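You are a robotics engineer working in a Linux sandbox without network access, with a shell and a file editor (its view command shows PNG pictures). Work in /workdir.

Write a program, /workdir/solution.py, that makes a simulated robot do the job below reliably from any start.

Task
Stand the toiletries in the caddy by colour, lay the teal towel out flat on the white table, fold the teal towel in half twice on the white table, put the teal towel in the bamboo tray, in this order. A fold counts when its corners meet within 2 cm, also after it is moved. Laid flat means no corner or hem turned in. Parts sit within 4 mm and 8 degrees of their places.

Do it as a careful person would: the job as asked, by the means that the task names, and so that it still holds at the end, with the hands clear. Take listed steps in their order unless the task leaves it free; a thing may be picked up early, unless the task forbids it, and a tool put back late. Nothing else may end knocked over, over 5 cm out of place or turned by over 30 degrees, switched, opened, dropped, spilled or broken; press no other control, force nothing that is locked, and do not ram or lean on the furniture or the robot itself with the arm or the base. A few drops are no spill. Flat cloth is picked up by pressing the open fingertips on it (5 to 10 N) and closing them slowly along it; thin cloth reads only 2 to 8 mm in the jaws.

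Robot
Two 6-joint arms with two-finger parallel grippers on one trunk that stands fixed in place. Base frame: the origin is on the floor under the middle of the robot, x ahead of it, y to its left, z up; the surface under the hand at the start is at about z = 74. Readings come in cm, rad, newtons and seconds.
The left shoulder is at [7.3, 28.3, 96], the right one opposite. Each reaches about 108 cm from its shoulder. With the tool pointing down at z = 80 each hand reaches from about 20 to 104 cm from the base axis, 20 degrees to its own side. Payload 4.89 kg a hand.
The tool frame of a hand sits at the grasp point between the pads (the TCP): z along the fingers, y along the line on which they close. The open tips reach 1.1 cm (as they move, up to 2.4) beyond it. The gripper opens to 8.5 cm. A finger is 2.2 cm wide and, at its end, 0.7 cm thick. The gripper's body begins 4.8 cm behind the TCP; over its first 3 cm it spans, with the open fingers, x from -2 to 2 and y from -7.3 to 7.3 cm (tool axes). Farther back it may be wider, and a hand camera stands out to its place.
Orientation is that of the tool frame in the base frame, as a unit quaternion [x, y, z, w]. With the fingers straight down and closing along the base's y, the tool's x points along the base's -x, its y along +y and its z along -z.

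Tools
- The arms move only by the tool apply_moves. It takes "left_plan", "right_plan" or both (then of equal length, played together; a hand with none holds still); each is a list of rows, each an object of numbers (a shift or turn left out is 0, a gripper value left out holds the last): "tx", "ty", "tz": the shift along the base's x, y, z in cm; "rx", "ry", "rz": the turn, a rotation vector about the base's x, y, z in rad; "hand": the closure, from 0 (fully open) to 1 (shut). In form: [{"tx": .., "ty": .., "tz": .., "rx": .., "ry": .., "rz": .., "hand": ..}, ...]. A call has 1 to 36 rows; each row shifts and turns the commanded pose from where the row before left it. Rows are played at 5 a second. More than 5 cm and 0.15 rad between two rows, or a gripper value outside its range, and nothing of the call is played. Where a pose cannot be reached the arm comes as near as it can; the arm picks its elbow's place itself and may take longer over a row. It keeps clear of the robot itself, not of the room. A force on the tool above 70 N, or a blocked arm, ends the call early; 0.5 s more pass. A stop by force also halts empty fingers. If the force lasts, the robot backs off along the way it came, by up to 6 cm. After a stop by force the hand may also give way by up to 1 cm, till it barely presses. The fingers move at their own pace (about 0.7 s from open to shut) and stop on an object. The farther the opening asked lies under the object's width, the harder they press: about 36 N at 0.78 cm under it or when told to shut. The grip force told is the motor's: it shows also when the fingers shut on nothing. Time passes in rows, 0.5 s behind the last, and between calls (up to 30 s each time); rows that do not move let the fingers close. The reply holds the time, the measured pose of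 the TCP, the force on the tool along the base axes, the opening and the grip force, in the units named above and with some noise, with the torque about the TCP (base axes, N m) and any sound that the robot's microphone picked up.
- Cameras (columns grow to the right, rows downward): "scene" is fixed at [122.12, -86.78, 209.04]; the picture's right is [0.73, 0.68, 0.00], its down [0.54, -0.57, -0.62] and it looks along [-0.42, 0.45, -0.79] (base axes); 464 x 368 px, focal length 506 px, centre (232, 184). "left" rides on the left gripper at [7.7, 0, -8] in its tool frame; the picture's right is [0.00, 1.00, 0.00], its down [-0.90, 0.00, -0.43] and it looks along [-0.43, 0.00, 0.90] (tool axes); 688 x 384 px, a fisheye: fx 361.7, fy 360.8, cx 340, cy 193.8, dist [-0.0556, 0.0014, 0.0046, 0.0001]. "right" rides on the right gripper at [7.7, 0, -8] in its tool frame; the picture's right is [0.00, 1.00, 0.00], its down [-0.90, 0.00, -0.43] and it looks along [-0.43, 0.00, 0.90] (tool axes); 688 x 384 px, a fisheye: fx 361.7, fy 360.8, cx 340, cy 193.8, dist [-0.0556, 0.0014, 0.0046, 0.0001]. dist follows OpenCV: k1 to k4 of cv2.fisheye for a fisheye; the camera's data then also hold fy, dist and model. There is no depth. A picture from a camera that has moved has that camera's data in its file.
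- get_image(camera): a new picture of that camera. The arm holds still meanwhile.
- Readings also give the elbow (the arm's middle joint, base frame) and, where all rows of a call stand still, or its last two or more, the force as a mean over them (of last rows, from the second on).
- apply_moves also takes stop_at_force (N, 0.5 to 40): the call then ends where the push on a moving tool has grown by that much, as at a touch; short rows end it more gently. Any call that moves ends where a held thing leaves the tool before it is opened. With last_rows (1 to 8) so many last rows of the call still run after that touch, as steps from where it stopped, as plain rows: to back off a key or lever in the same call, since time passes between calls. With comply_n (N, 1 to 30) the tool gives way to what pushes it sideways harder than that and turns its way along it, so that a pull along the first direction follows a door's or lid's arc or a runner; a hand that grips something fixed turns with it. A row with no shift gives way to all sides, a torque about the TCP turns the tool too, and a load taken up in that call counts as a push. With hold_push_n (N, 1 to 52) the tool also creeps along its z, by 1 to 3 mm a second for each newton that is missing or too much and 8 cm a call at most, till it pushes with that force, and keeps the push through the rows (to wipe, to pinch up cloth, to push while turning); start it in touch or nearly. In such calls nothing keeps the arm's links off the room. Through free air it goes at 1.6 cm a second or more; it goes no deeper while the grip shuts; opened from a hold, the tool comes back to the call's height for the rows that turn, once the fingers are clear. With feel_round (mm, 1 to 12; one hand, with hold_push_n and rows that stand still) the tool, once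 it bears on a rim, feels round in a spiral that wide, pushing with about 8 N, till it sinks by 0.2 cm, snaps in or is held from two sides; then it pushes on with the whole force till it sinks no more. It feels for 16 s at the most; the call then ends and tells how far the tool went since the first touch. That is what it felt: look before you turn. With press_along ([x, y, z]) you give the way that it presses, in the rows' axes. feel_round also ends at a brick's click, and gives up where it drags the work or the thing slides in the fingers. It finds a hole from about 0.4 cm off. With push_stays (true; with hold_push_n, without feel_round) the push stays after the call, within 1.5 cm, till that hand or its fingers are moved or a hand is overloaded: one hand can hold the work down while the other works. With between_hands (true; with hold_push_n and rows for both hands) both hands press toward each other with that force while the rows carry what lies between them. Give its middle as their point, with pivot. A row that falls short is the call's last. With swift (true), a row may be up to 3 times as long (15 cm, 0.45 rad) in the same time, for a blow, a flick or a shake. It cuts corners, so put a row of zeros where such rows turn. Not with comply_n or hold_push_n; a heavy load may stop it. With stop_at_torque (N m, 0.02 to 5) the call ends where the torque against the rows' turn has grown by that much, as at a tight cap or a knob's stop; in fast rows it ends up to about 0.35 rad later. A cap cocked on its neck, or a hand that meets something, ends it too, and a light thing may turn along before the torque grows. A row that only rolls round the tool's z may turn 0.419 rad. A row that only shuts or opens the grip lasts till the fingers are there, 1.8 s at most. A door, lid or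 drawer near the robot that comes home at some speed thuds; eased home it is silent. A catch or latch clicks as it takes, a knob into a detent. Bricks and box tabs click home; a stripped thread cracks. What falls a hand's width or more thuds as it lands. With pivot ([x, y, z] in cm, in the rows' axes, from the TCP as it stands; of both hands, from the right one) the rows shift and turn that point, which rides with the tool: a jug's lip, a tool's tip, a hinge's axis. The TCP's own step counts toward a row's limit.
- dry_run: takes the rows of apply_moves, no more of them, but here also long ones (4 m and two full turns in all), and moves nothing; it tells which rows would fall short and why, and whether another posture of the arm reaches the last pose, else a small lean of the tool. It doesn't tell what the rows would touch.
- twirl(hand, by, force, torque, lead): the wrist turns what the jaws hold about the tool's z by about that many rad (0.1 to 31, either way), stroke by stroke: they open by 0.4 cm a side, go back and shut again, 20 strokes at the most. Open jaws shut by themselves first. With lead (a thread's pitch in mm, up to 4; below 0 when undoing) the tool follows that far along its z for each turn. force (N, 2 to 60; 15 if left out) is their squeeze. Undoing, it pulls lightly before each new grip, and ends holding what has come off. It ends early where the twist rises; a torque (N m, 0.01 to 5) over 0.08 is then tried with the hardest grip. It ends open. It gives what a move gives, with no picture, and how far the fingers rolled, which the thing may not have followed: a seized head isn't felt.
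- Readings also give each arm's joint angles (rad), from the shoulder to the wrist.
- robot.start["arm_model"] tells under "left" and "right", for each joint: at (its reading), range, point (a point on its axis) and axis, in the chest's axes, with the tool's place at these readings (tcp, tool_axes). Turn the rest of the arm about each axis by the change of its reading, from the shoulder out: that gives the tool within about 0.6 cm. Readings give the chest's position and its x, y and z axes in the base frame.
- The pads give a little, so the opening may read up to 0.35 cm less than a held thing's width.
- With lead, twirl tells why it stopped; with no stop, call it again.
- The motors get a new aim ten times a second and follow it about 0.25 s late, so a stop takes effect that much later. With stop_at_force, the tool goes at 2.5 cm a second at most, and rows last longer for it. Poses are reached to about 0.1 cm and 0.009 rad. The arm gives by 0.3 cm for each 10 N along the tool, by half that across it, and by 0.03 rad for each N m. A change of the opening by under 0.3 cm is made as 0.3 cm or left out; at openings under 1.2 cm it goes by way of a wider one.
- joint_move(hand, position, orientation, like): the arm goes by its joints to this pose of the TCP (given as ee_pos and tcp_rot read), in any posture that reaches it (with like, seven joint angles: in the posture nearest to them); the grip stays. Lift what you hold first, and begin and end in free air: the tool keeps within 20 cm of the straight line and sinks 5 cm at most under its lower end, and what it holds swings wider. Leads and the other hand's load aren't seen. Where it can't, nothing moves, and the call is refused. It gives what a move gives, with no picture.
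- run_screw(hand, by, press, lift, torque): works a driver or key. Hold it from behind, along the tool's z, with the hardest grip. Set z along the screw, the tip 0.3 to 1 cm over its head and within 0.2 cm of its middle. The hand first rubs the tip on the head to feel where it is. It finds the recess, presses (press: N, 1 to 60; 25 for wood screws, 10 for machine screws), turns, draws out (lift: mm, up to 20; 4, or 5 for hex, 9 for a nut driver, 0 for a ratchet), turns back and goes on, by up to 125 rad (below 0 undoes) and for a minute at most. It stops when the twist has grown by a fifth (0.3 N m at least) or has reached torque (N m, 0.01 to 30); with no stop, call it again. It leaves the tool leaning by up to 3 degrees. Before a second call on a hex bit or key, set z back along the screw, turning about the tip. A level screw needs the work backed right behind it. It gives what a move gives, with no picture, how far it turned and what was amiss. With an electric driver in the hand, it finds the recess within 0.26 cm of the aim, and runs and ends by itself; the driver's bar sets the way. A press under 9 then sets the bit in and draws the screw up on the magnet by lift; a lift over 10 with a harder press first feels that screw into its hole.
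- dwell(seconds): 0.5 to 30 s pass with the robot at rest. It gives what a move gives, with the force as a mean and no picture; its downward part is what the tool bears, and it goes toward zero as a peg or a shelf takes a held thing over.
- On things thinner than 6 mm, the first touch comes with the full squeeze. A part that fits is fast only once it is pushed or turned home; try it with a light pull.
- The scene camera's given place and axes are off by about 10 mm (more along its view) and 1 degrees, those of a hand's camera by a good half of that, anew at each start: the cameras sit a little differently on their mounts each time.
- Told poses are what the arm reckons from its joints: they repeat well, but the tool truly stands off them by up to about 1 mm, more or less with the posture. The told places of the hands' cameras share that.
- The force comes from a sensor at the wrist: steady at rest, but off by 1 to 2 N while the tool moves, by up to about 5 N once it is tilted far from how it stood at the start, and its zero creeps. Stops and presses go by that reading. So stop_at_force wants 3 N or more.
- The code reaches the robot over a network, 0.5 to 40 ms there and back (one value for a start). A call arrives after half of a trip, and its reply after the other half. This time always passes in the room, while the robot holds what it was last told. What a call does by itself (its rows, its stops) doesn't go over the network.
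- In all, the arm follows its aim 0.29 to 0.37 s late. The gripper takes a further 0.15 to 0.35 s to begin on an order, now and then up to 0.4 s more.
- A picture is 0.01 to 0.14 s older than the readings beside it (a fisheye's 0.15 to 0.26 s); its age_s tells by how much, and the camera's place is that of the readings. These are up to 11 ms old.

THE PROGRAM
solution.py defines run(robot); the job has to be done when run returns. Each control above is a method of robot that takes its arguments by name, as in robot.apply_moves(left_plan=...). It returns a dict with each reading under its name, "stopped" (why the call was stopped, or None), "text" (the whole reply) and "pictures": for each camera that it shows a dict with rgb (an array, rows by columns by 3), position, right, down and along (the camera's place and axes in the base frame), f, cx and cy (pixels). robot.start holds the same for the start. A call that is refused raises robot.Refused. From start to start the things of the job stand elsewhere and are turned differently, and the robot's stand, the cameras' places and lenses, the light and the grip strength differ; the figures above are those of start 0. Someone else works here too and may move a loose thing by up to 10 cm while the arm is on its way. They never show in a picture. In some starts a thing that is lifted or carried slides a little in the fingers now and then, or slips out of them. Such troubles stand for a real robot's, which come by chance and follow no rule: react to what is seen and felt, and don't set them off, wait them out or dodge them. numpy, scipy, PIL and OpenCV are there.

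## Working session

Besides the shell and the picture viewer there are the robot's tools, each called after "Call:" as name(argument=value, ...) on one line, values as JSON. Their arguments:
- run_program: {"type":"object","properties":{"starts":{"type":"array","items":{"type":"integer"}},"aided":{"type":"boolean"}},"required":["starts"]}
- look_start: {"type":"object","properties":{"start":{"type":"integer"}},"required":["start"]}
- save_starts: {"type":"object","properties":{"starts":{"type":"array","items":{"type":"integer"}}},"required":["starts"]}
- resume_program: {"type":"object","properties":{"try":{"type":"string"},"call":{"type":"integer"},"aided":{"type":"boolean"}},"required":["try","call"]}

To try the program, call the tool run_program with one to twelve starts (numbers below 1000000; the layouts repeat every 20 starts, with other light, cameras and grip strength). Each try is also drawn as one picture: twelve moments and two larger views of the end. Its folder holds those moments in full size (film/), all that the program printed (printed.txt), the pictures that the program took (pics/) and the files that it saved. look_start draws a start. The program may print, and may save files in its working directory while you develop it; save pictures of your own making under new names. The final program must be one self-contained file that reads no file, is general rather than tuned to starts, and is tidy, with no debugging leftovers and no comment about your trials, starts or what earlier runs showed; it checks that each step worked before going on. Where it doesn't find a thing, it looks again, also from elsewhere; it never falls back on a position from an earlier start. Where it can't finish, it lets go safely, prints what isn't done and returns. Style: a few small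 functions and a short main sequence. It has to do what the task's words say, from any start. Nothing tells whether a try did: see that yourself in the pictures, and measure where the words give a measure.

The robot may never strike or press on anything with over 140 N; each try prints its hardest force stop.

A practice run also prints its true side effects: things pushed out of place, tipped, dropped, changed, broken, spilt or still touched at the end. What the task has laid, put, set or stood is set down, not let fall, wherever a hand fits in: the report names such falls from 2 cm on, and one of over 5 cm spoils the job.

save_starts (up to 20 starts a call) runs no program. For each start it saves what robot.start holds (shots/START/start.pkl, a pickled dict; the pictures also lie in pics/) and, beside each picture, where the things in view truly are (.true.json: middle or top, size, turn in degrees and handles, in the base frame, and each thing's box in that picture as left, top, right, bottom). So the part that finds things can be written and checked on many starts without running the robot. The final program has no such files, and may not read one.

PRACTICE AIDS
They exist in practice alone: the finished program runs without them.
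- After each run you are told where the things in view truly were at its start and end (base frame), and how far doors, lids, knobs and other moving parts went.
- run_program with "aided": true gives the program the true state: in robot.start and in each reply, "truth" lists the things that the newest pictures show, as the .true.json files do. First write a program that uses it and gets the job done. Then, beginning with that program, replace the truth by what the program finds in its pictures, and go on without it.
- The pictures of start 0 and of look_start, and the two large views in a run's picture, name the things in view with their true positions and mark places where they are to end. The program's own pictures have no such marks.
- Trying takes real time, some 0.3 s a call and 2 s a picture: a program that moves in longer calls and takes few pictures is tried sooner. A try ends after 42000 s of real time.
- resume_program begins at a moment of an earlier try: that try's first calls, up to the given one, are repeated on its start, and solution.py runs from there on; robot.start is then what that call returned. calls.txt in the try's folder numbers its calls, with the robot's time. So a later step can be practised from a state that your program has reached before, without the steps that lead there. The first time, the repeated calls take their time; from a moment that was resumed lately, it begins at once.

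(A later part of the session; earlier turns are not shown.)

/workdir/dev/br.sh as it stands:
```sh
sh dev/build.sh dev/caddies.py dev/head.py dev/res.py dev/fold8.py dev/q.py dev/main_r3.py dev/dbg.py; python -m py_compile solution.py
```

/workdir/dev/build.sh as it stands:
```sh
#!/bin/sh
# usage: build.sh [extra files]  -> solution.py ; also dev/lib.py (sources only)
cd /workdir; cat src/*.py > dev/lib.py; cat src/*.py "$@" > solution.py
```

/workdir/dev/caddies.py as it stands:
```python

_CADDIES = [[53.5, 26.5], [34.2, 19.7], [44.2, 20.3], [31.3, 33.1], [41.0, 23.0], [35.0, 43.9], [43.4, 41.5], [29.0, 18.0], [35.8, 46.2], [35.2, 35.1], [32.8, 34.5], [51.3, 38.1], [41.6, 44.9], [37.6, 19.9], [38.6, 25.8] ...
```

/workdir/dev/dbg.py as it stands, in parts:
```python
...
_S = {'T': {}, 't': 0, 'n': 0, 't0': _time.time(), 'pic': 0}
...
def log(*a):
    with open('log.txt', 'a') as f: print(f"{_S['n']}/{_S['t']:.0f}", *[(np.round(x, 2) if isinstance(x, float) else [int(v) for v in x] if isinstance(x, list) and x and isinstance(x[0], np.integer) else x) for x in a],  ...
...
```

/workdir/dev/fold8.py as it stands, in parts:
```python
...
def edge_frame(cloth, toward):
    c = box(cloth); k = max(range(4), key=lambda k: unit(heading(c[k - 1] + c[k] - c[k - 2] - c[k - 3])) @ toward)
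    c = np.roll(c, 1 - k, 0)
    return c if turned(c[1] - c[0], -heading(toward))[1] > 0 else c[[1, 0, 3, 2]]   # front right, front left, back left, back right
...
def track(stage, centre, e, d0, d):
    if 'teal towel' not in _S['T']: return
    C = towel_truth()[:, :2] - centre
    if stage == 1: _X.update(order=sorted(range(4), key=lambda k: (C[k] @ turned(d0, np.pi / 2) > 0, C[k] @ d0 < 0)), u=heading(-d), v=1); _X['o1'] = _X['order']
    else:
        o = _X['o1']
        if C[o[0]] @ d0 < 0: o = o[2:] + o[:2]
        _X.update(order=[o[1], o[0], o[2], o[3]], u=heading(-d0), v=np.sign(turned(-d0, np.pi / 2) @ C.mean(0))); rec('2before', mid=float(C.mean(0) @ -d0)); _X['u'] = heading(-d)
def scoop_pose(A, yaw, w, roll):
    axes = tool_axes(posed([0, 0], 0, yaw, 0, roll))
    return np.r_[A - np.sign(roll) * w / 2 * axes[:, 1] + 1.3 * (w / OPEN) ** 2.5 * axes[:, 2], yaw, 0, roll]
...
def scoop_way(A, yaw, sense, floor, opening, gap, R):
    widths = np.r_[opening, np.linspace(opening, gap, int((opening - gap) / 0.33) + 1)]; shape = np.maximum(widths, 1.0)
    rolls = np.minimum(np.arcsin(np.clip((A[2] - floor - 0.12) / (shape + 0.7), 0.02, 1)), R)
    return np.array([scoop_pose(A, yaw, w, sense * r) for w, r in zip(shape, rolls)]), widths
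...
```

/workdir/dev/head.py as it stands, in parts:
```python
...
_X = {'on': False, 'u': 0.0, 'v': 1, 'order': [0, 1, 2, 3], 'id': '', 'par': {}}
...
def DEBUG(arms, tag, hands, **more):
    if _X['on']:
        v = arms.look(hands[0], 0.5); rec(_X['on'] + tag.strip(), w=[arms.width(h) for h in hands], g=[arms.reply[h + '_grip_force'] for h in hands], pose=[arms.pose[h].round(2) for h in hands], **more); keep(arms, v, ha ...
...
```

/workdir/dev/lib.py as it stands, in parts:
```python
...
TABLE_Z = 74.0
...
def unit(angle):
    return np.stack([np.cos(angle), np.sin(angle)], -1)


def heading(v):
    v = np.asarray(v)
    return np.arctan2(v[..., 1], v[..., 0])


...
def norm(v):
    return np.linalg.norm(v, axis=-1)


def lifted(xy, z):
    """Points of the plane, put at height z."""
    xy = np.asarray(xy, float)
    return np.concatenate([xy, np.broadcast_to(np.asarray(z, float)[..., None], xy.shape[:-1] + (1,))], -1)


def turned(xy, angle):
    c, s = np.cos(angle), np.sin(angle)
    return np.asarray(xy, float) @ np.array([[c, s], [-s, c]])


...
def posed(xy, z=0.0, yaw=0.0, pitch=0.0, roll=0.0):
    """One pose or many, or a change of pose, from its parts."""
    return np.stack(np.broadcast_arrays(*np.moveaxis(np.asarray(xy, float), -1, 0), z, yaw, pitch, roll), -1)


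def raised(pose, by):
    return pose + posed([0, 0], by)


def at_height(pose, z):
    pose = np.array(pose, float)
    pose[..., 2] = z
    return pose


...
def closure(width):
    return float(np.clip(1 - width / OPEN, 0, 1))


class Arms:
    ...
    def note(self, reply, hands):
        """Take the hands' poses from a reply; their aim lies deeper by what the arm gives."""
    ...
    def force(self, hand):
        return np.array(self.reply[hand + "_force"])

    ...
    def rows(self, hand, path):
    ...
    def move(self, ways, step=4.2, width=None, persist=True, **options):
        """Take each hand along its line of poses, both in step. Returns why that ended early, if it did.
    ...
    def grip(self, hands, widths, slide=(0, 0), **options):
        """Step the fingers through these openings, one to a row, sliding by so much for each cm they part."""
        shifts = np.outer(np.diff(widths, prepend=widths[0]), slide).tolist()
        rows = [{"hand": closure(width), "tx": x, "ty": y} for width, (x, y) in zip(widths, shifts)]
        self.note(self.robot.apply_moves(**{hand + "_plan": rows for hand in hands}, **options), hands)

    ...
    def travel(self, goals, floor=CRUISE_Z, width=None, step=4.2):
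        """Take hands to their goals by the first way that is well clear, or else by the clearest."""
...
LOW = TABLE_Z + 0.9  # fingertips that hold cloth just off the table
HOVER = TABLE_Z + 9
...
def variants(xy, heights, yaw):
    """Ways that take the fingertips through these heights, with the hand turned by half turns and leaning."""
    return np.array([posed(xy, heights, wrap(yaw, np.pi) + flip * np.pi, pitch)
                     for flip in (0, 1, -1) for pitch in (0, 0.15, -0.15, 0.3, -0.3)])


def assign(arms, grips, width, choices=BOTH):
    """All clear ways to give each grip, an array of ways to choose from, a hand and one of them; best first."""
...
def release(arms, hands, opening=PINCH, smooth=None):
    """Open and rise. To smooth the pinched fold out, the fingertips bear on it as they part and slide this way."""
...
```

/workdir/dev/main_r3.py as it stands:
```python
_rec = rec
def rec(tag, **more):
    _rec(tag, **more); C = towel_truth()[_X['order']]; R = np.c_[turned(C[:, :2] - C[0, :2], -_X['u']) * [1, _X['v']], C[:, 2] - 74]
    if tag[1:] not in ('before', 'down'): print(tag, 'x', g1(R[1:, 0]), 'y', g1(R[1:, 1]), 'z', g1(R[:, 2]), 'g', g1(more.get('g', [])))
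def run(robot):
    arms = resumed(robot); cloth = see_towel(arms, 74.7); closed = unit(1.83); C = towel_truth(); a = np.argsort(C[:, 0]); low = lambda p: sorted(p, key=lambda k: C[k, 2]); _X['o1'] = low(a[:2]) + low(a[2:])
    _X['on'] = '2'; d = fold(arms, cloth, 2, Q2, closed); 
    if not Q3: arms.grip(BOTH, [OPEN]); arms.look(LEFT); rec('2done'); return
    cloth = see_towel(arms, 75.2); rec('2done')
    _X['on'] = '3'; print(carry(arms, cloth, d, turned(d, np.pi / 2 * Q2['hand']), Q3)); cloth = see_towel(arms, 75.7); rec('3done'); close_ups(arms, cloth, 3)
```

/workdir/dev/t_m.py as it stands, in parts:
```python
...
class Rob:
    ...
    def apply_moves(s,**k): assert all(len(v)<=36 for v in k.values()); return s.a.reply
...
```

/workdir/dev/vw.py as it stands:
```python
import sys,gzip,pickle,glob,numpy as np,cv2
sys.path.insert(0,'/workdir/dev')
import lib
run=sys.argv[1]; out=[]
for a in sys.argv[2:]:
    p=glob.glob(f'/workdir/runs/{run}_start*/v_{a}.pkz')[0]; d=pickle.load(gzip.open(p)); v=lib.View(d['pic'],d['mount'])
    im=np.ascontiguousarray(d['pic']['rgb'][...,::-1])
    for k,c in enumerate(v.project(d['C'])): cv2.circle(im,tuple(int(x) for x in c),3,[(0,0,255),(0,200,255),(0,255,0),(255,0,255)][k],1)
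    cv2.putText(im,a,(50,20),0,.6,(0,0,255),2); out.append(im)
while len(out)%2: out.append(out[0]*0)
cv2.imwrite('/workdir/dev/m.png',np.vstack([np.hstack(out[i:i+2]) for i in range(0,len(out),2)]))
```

Call:
resume_program(try="015_start38", call=331, aided=true)

```text
start 38: the program ran to its end; ended at 623 s after 41 calls; force stops 0; side effects: none; picture: runs/023_start38/film.png
truly, at the start (base frame, cm): caddy middle [45.3, 37.3, 75.8], turned 89.0 degrees; shampoo miniature middle [63.8, 43.8, 79.0], turned -124.0 degrees; shower gel miniature middle [62.3, 27.2, 78.6], turned 53.0 degrees; lotion miniature middle [68.7, 8.4, 78.4], turned -4.0 degrees; after-sun miniature middle [41.3, 17.1, 78.2], turned 111.0 degrees; wrapped soap middle [74.8, 24.5, 77.3], turned -31.0 degrees; teal towel middle [49.2, -9.2, 76.1], its own corners [[43.7, 0.8, 74.5], [41.0, -10.1, 74.5], [40.0, -21.0, 74.6], [45.9, -1.0, 79.2]], 28% lying open; white table top [65.0, -5.0, 74.0], turned -90.0 degrees; bamboo tray top [50.0, -42.5, 74.5], turned -90.0 degrees; round vase middle [90.0, 40.0, 81.6], turned -90.0 degrees
truly, at the end (base frame, cm): caddy middle [45.3, 37.3, 75.8], turned 89.0 degrees; shampoo miniature middle [45.1, 27.3, 79.8], turned -124.0 degrees; shower gel miniature middle [45.2, 32.3, 79.4], turned 54.0 degrees; lotion miniature middle [45.3, 37.3, 79.2], turned -4.0 degrees; after-sun miniature middle [45.4, 42.3, 79.0], turned 111.0 degrees; wrapped soap middle [45.5, 47.4, 78.1], turned -91.0 degrees; teal towel middle [54.2, -4.0, 75.2], its own corners [[63.2, -12.2, 75.7], [62.2, -12.3, 74.3], [63.6, -11.0, 74.3], [63.8, -11.0, 75.0]], 27% lying open; white table top [65.0, -5.0, 74.0], turned -90.0 degrees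; bamboo tray top [50.0, -42.5, 74.5], turned -90.0 degrees; bamboo tray middle [50.0, -42.5, 75.2], turned -90.0 degrees
2up x 1.5 2.1 3.3 y -0.8 -0.9 0.2 z 3.7 3.0 3.1 4.3 g 4.8 5.5
2p0 x 1.6 2.1 1.6 y -1.0 -0.9 0.1 z 0.3 0.3 0.8 1.6 g 4.1 4.9
2p1 x 1.7 1.9 1.0 y -1.0 -0.8 0.2 z 0.3 0.3 0.9 1.7 g 4.5 5.4
2p2 x 1.7 1.9 1.0 y -0.9 -0.8 0.2 z 0.3 0.3 1.0 1.7 g 4.0 5.1
2p3 x 1.6 1.9 1.0 y -0.9 -0.8 0.2 z 0.3 0.4 0.9 1.7 g 4.2 4.9
2done x 1.7 1.9 1.0 y -0.9 -0.8 0.2 z 0.3 0.3 1.0 1.7 g
```

```bash
cd /workdir && cat >> dev/fold8.py <<'E'
def strokes(arms, ways, widths):
    plans = {}
    for hand, poses in ways.items():
        plans[hand + '_plan'], arms.aim[hand] = arms.rows(hand, poses); arms.pose[hand] = np.array(poses[-1])
        for r, w in zip(plans[hand + '_plan'], list(widths[1:]) + [widths[-1]]): r['hand'] = closure(w)
    arms.note(arms.robot.apply_moves(**plans), list(ways))
def fold_a(arms, cloth, Q, closed):
    toward = turned(closed, np.pi / 2 * Q.get('hand', 1)); a, b, c, d = edge_frame(cloth, toward); deep = Q['d']; opening = deep + 1.0
    e = unit(heading(b - a)); u = unit(heading(c + d - a - b)); h0 = heading(-u); grips = []; s = np.array([0, 0.03, 0.25, 0.45, 0.55, 0.75, 0.9, 1])
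    for p, q in ((a + Q['inset'][0] * e, d + Q['inset'][0] * e), (b - Q['inset'][1] * e, c - Q['inset'][1] * e)):
        p, q = p + deep * u, q - (deep - Q['shift']) * u; z = LOW + 1.5 * s + 0.9 * np.minimum(s, 1 - s) * norm(q - p) + 1.5 * (s > 0) * (s < 0.4)
        w = variants(p + s[:, None] * (q - p), z, h0 + np.pi / 2); w[..., 5] = np.interp(s, [0, 0.5, 1], [Q['R'], -0.1, -Q['roll']]) * np.sin(w[..., 3] - h0); grips.append(w)
    found = assign(arms, grips, 4.0)
    if not found: return None
    ways = found[0]; hands = list(ways); track(2, cloth.middle, e, u, u)
    if 'teal towel' in _S['T']: o = _X['order']; _X.update(order=[o[1], o[0], o[3], o[2]], u=heading(u), v=-_X['v'])
    sense = {h: np.sign(ways[h][0, 5]) for h in hands}; A = {h: lifted(ways[h][0, :2], 75.0) for h in hands}
    def at(h, w, r): return scoop_pose(A[h], ways[h][0, 3], w, sense[h] * r) + posed([0, 0], pitch=ways[h][0, 4])
    arms.travel({h: at_height(at(h, opening, 0.03), HOVER) for h in hands}, floor=HOVER + 3, width=opening)
    for h in hands:
        first = at(h, opening, 0.03); arms.move({h: [at_height(first, 78)]}); arms.move({h: [raised(first, -0.8)]}, step=0.3, stop_at_force=5)
        A[h][2] += arms.pose[h][2] - first[2] - 0.1; log('   stack', A[h][2] - 74, arms.force(h))
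    S = {h: scoop_way(A[h], ways[h][0, 3], sense[h], TABLE_Z, opening, Q['gap'], Q['R']) for h in hands}; widths = S[hands[0]][1]
    S = {h: S[h][0] + posed([0, 0], pitch=ways[h][0, 4]) for h in hands}
    arms.move({h: S[h][:1] for h in hands}); strokes(arms, S, widths); arms.grip(hands, widths[-1:]); hands.sort(key=lambda h: arms.pose[h][:2] @ closed); DEBUG(arms, 'pinched', hands)
    arms.move({h: ways[h][1:5] for h in hands}, step=2.0); DEBUG(arms, 'up', hands)
    arms.move({h: ways[h][5:] for h in hands}, step=1.5); DEBUG(arms, 'dn', hands)
    release(arms, hands, 3.8)
    return -u
E
sed -i "s/d = fold(arms, cloth, 2, Q2, closed)/d = fold_a(arms, cloth, Q2, closed) if 'd' in Q2 else fold(arms, cloth, 2, Q2, closed)/" dev/main_r3.py
sed -i "s/arms.grip(BOTH, \[OPEN\]); arms.look(LEFT); rec('2done'); return/arms.grip(BOTH, [OPEN]); arms.travel(WATCHING); arms.look(RIGHT); rec('2done'); close_ups(arms, cloth, 2); return/" dev/main_r3.py
cat > dev/q.py <<'E'
Q2 = dict(d=4.0, R=0.35, gap=0, inset=(2.6, 3.0), roll=0.8, shift=0, hand=1)
Q3 = None
E
sh dev/br.sh
```

```text
(no output)
```

Call:
resume_program(try="015_start38", call=331, aided=true)

```text
start 38: the program ran to its end; ended at 625 s after 42 calls; force stops 0; side effects: none; picture: runs/024_start38/film.png
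truly, at the start (base frame, cm): caddy middle [45.3, 37.3, 75.8], turned 89.0 degrees; shampoo miniature middle [63.8, 43.8, 79.0], turned -124.0 degrees; shower gel miniature middle [62.3, 27.2, 78.6], turned 53.0 degrees; lotion miniature middle [68.7, 8.4, 78.4], turned -4.0 degrees; after-sun miniature middle [41.3, 17.1, 78.2], turned 111.0 degrees; wrapped soap middle [74.8, 24.5, 77.3], turned -31.0 degrees; teal towel middle [49.2, -9.2, 76.1], its own corners [[43.7, 0.8, 74.5], [41.0, -10.1, 74.5], [40.0, -21.0, 74.6], [45.9, -1.0, 79.2]], 28% lying open; white table top [65.0, -5.0, 74.0], turned -90.0 degrees; bamboo tray top [50.0, -42.5, 74.5], turned -90.0 degrees; round vase middle [90.0, 40.0, 81.6], turned -90.0 degrees
truly, at the end (base frame, cm): caddy middle [45.3, 37.3, 75.8], turned 89.0 degrees; shampoo miniature middle [45.1, 27.3, 79.8], turned -124.0 degrees; shower gel miniature middle [45.2, 32.3, 79.4], turned 54.0 degrees; lotion miniature middle [45.3, 37.3, 79.2], turned -4.0 degrees; after-sun miniature middle [45.4, 42.3, 79.0], turned 111.0 degrees; wrapped soap middle [45.5, 47.4, 78.1], turned -91.0 degrees; teal towel middle [64.9, -3.4, 75.3], its own corners [[73.9, -11.9, 74.8], [74.1, -11.6, 75.9], [72.3, -11.0, 77.0], [73.6, -11.1, 74.3]], 27% lying open; white table top [65.0, -5.0, 74.0], turned -90.0 degrees; bamboo tray top [50.0, -42.5, 74.5], turned -90.0 degrees; bamboo tray middle [50.0, -42.5, 75.2], turned -90.0 degrees
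2pinched x 0.1 -24.5 -24.0 y 0.8 0.4 -0.5 z 0.3 0.8 0.9 0.3 g 15.3 22.6
2up x 0.1 -13.3 -12.6 y 0.8 0.1 -0.5 z 0.3 0.8 10.2 9.2 g 21.0 22.6
2dn x 0.1 -4.1 -4.1 y 0.8 -0.1 -0.7 z 0.3 0.7 3.4 2.3 g 20.1 23.4
2done x 0.1 0.4 -1.2 y 0.9 0.6 -0.4 z 0.3 0.8 1.9 3.0 g
```

```bash
cd /workdir && python dev/vw.py 024 _2pinched _2up _2dn _2close0
```

```text
(no output)
```

View /workdir/dev/m.png

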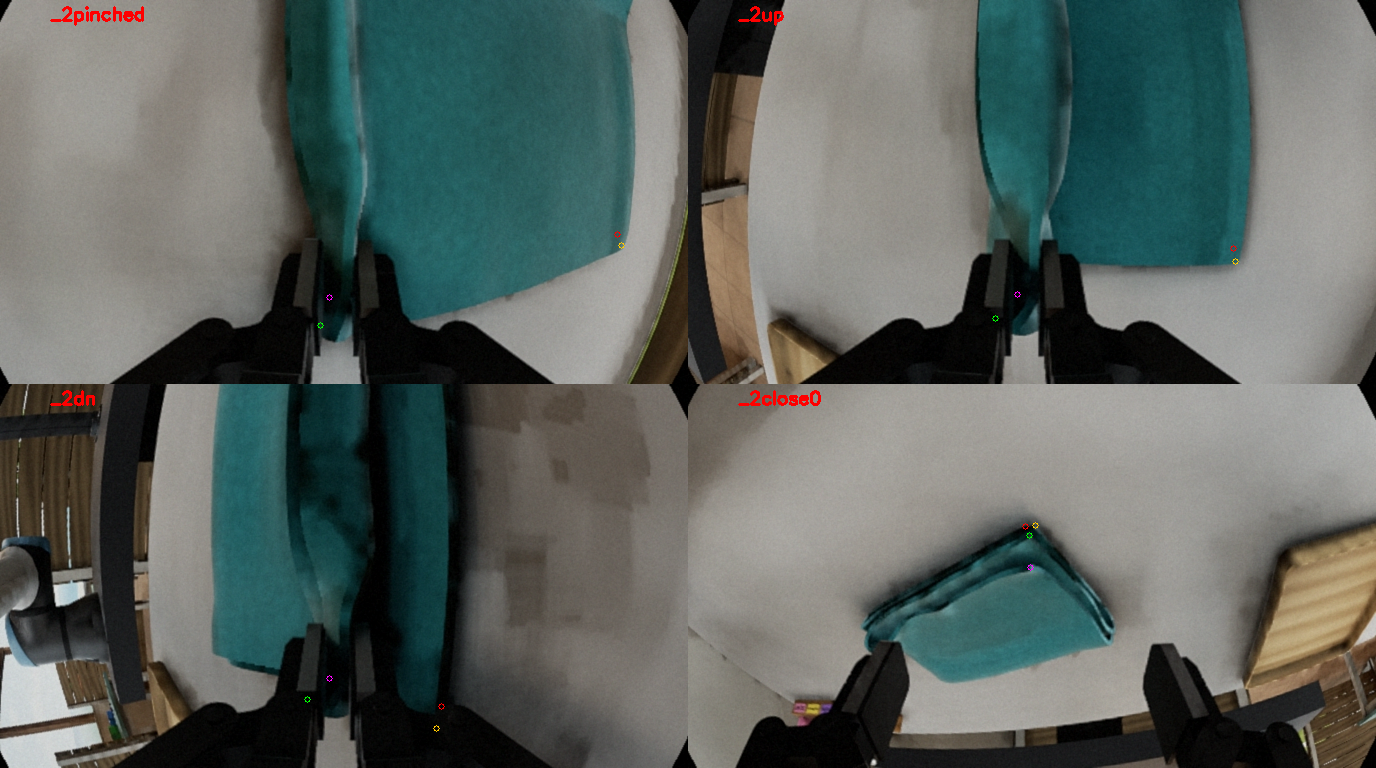

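```bash
cd /workdir && python - <<'E'
p='dev/fold8.py'; s=open(p).read()
s=s.replace('''    release(arms, hands, 3.8)
    return -u''','''    if 'out' in Q:
        w, z, r = Q['out']; arms.grip(hands, np.linspace(1.2, w, 4))
        arms.move({h: [np.r_[arms.pose[h][:2] + k * u, 74 + zz, arms.pose[h][3:5], -sense[h] * rr] for k, zz, rr in ((1.0, z, r), (deep + w / 2 + 1.5, z, r), (deep + w / 2 + 2.5, 9, 0))] for h in hands}, step=0.9)
    else: release(arms, hands, 3.8)
    return -u''')
open(p,'w').write(s)
E
cat > dev/q.py <<'E'
Q2 = dict(d=2.4, R=0.35, gap=0, inset=(2.6, 3.0), roll=0.8, shift=0, hand=1)
Q3 = None
E
sh dev/br.sh
```

```text
(no output)
```

Call:
resume_program(try="015_start38", call=331, aided=true)

```text
start 38: the program ran to its end; ended at 587 s after 23 calls; force stops 0; side effects: none; picture: runs/025_start38/film.png
truly, at the start (base frame, cm): caddy middle [45.3, 37.3, 75.8], turned 89.0 degrees; shampoo miniature middle [63.8, 43.8, 79.0], turned -124.0 degrees; shower gel miniature middle [62.3, 27.2, 78.6], turned 53.0 degrees; lotion miniature middle [68.7, 8.4, 78.4], turned -4.0 degrees; after-sun miniature middle [41.3, 17.1, 78.2], turned 111.0 degrees; wrapped soap middle [74.8, 24.5, 77.3], turned -31.0 degrees; teal towel middle [49.2, -9.2, 76.1], its own corners [[43.7, 0.8, 74.5], [41.0, -10.1, 74.5], [40.0, -21.0, 74.6], [45.9, -1.0, 79.2]], 28% lying open; white table top [65.0, -5.0, 74.0], turned -90.0 degrees; bamboo tray top [50.0, -42.5, 74.5], turned -90.0 degrees; round vase middle [90.0, 40.0, 81.6], turned -90.0 degrees
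truly, at the end (base frame, cm): caddy middle [45.3, 37.3, 75.8], turned 89.0 degrees; shampoo miniature middle [45.1, 27.3, 79.8], turned -124.0 degrees; shower gel miniature middle [45.2, 32.3, 79.4], turned 54.0 degrees; lotion miniature middle [45.3, 37.3, 79.2], turned -4.0 degrees; after-sun miniature middle [45.4, 42.3, 79.0], turned 111.0 degrees; wrapped soap middle [45.5, 47.4, 78.1], turned -91.0 degrees; teal towel middle [57.0, -5.4, 74.6], its own corners [[73.2, -11.7, 74.8], [46.4, -19.1, 74.9], [46.0, -18.1, 74.3], [72.9, -10.9, 74.3]], 52% lying open; white table top [65.0, -5.0, 74.0], turned -90.0 degrees; bamboo tray top [50.0, -42.5, 74.5], turned -90.0 degrees; bamboo tray middle [50.0, -42.5, 75.2], turned -90.0 degrees
2done x -26.8 -27.2 -0.3 y -7.4 -6.4 0.8 z 0.8 0.9 0.3 0.3 g
```

```bash
cd /workdir && cat > dev/q.py <<'E'
Q2 = dict(d=3.7, R=0.35, gap=0, inset=(2.6, 3.0), roll=0.5, shift=0, hand=1, out=(3.0, 2.5, 0.2))
Q3 = None
E
sh dev/br.sh
```

```text
(no output)
```

Call:
resume_program(try="015_start38", call=331, aided=true)

```text
start 38: the program ran to its end; ended at 632 s after 42 calls; force stops 0; side effects: none; picture: runs/026_start38/film.png
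truly, at the start (base frame, cm): caddy middle [45.3, 37.3, 75.8], turned 89.0 degrees; shampoo miniature middle [63.8, 43.8, 79.0], turned -124.0 degrees; shower gel miniature middle [62.3, 27.2, 78.6], turned 53.0 degrees; lotion miniature middle [68.7, 8.4, 78.4], turned -4.0 degrees; after-sun miniature middle [41.3, 17.1, 78.2], turned 111.0 degrees; wrapped soap middle [74.8, 24.5, 77.3], turned -31.0 degrees; teal towel middle [49.2, -9.2, 76.1], its own corners [[43.7, 0.8, 74.5], [41.0, -10.1, 74.5], [40.0, -21.0, 74.6], [45.9, -1.0, 79.2]], 28% lying open; white table top [65.0, -5.0, 74.0], turned -90.0 degrees; bamboo tray top [50.0, -42.5, 74.5], turned -90.0 degrees; round vase middle [90.0, 40.0, 81.6], turned -90.0 degrees
truly, at the end (base frame, cm): caddy middle [45.3, 37.3, 75.8], turned 89.0 degrees; shampoo miniature middle [45.1, 27.3, 79.8], turned -124.0 degrees; shower gel miniature middle [45.2, 32.3, 79.4], turned 54.0 degrees; lotion miniature middle [45.3, 37.3, 79.2], turned -4.0 degrees; after-sun miniature middle [45.4, 42.3, 79.0], turned 111.0 degrees; wrapped soap middle [45.5, 47.4, 78.1], turned -91.0 degrees; teal towel middle [63.9, -3.5, 75.2], its own corners [[73.2, -11.6, 74.7], [73.6, -11.3, 75.9], [69.8, -11.0, 76.1], [72.9, -10.9, 74.3]], 28% lying open; white table top [65.0, -5.0, 74.0], turned -90.0 degrees; bamboo tray top [50.0, -42.5, 74.5], turned -90.0 degrees; bamboo tray middle [50.0, -42.5, 75.2], turned -90.0 degrees
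2pinched x 0.1 -25.3 -24.5 y 0.8 0.6 -0.2 z 0.3 0.8 0.9 0.3 g 14.1 15.2
2up x 0.1 -12.9 -12.7 y 0.9 0.8 -0.3 z 0.3 0.8 10.7 9.6 g 12.2 14.2
2dn x 0.1 -3.9 -3.9 y 0.8 0.5 -0.5 z 0.3 0.7 3.2 2.3 g 24.0 23.8
2done x 0.1 0.6 -3.0 y 0.8 0.6 -0.7 z 0.3 0.7 1.9 2.1 g
```

```bash
cd /workdir && sed -i "s/^for a in sys.argv\[2:\]:/for a in sys.argv[2:]:\n    if a.isdigit(): run=a; continue/" dev/vw.py && python dev/vw.py 025 _2up _2close0 026 _2up _2close0
```

```text
Traceback (most recent call last):
  File "/workdir/dev/vw.py", line 7, in <module>
    p=glob.glob(f'/workdir/runs/{run}_start*/v_{a}.pkz')[0]; d=pickle.load(gzip.open(p)); v=lib.View(d['pic'],d['mount'])
      ~~~~~~~~~~~~~~~~~~~~~~~~~~~~~~~~~~~~~~~~~~~~~~~~~~^^^
IndexError: list index out of range
```

View /workdir/dev/m.png

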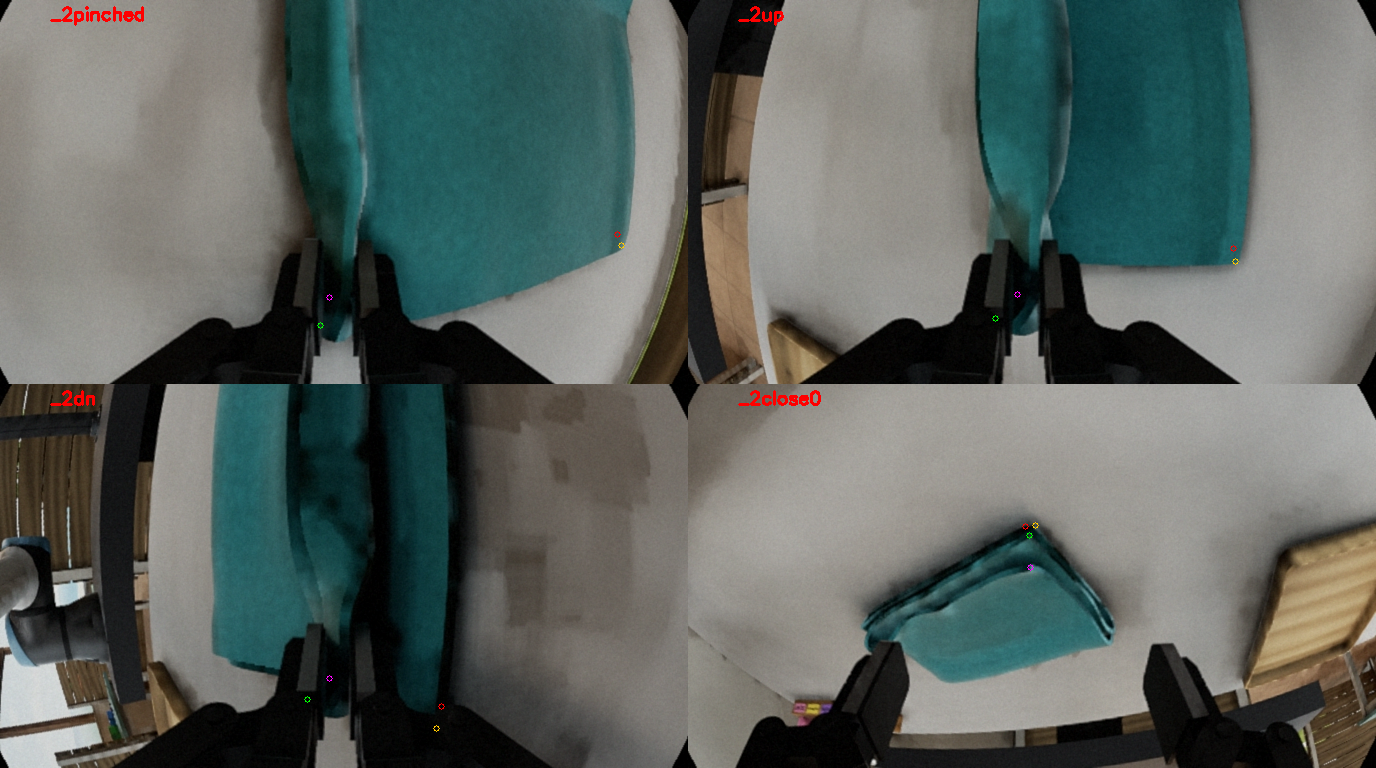

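```bash
cd /workdir && cat > dev/q.py <<'E'
Q2 = dict(d=2.3, R=0.35, gap=0, inset=(2.6, 3.0), roll=0.6, shift=0, hand=1)
Q3 = None
E
sh dev/br.sh
```

```text
(no output)
```

Call:
resume_program(try="015_start38", call=331, aided=true)

```text
start 38: the program ran to its end; ended at 632 s after 42 calls; force stops 0; side effects: none; picture: runs/027_start38/film.png
truly, at the start (base frame, cm): caddy middle [45.3, 37.3, 75.8], turned 89.0 degrees; shampoo miniature middle [63.8, 43.8, 79.0], turned -124.0 degrees; shower gel miniature middle [62.3, 27.2, 78.6], turned 53.0 degrees; lotion miniature middle [68.7, 8.4, 78.4], turned -4.0 degrees; after-sun miniature middle [41.3, 17.1, 78.2], turned 111.0 degrees; wrapped soap middle [74.8, 24.5, 77.3], turned -31.0 degrees; teal towel middle [49.2, -9.2, 76.1], its own corners [[43.7, 0.8, 74.5], [41.0, -10.1, 74.5], [40.0, -21.0, 74.6], [45.9, -1.0, 79.2]], 28% lying open; white table top [65.0, -5.0, 74.0], turned -90.0 degrees; bamboo tray top [50.0, -42.5, 74.5], turned -90.0 degrees; round vase middle [90.0, 40.0, 81.6], turned -90.0 degrees
truly, at the end (base frame, cm): caddy middle [45.3, 37.3, 75.8], turned 89.0 degrees; shampoo miniature middle [45.1, 27.3, 79.8], turned -124.0 degrees; shower gel miniature middle [45.2, 32.3, 79.4], turned 54.0 degrees; lotion miniature middle [45.3, 37.3, 79.2], turned -4.0 degrees; after-sun miniature middle [45.4, 42.3, 79.0], turned 111.0 degrees; wrapped soap middle [45.5, 47.4, 78.1], turned -91.0 degrees; teal towel middle [63.3, -3.7, 75.2], its own corners [[72.9, -11.6, 74.8], [72.4, -11.9, 75.4], [70.1, -11.6, 76.1], [72.6, -10.9, 74.3]], 27% lying open; white table top [65.0, -5.0, 74.0], turned -90.0 degrees; bamboo tray top [50.0, -42.5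, 74.5], turned -90.0 degrees; bamboo tray middle [50.0, -42.5, 75.2], turned -90.0 degrees
2pinched x 0.1 -26.4 -26.0 y 0.8 0.8 0.1 z 0.3 0.8 2.0 0.2 g 11.8 9.9
2up x 0.1 -12.2 -13.0 y 0.8 0.8 -0.3 z 0.3 0.8 12.5 10.7 g 2.0 23.6
2dn x 0.1 -0.9 -2.5 y 0.8 0.6 -0.2 z 0.3 0.7 3.4 2.5 g 24.0 23.8
2done x 0.1 -0.5 -2.6 y 0.8 0.9 0.0 z 0.3 0.8 1.4 2.1 g
```

```bash
cd /workdir && cat > dev/q.py <<'E'
Q2 = dict(d=4.0, R=0.35, gap=1.2, inset=(2.6, 3.0), roll=0.8, shift=0, hand=1)
Q3 = None
E
sh dev/br.sh
```

```text
(no output)
```

Call:
resume_program(try="015_start38", call=331, aided=true)

```text
start 38: the program ran to its end; ended at 624 s after 42 calls; force stops 0; side effects: none; picture: runs/028_start38/film.png
truly, at the start (base frame, cm): caddy middle [45.3, 37.3, 75.8], turned 89.0 degrees; shampoo miniature middle [63.8, 43.8, 79.0], turned -124.0 degrees; shower gel miniature middle [62.3, 27.2, 78.6], turned 53.0 degrees; lotion miniature middle [68.7, 8.4, 78.4], turned -4.0 degrees; after-sun miniature middle [41.3, 17.1, 78.2], turned 111.0 degrees; wrapped soap middle [74.8, 24.5, 77.3], turned -31.0 degrees; teal towel middle [49.2, -9.2, 76.1], its own corners [[43.7, 0.8, 74.5], [41.0, -10.1, 74.5], [40.0, -21.0, 74.6], [45.9, -1.0, 79.2]], 28% lying open; white table top [65.0, -5.0, 74.0], turned -90.0 degrees; bamboo tray top [50.0, -42.5, 74.5], turned -90.0 degrees; round vase middle [90.0, 40.0, 81.6], turned -90.0 degrees
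truly, at the end (base frame, cm): caddy middle [45.3, 37.3, 75.8], turned 89.0 degrees; shampoo miniature middle [45.1, 27.3, 79.8], turned -124.0 degrees; shower gel miniature middle [45.2, 32.3, 79.4], turned 54.0 degrees; lotion miniature middle [45.3, 37.3, 79.2], turned -4.0 degrees; after-sun miniature middle [45.4, 42.3, 79.0], turned 111.0 degrees; wrapped soap middle [45.5, 47.4, 78.1], turned -91.0 degrees; teal towel middle [64.7, -3.4, 75.2], its own corners [[74.2, -11.6, 74.8], [73.8, -11.3, 76.0], [72.0, -10.7, 76.9], [73.9, -10.9, 74.3]], 27% lying open; white table top [65.0, -5.0, 74.0], turned -90.0 degrees; bamboo tray top [50.0, -42.5, 74.5], turned -90.0 degrees; bamboo tray middle [50.0, -42.5, 75.2], turned -90.0 degrees
2pinched x 0.1 -25.0 -24.2 y 0.8 0.4 -0.6 z 0.3 0.8 1.3 0.3 g 3.2 7.0
2up x 0.1 -12.7 -12.8 y 0.9 0.5 -0.5 z 0.3 0.8 10.7 9.3 g 3.7 0.6
2dn x 0.1 -3.4 -4.7 y 0.8 0.2 -0.9 z 0.3 0.8 3.5 2.5 g 5.7 2.1
2done x 0.1 -0.2 -1.8 y 0.8 0.4 -0.7 z 0.3 0.8 2.0 2.9 g
```

```bash
cd /workdir && python dev/vw.py 026 _2close0 027 _2up _2close0 028 _2close0
```

```text
(no output)
```

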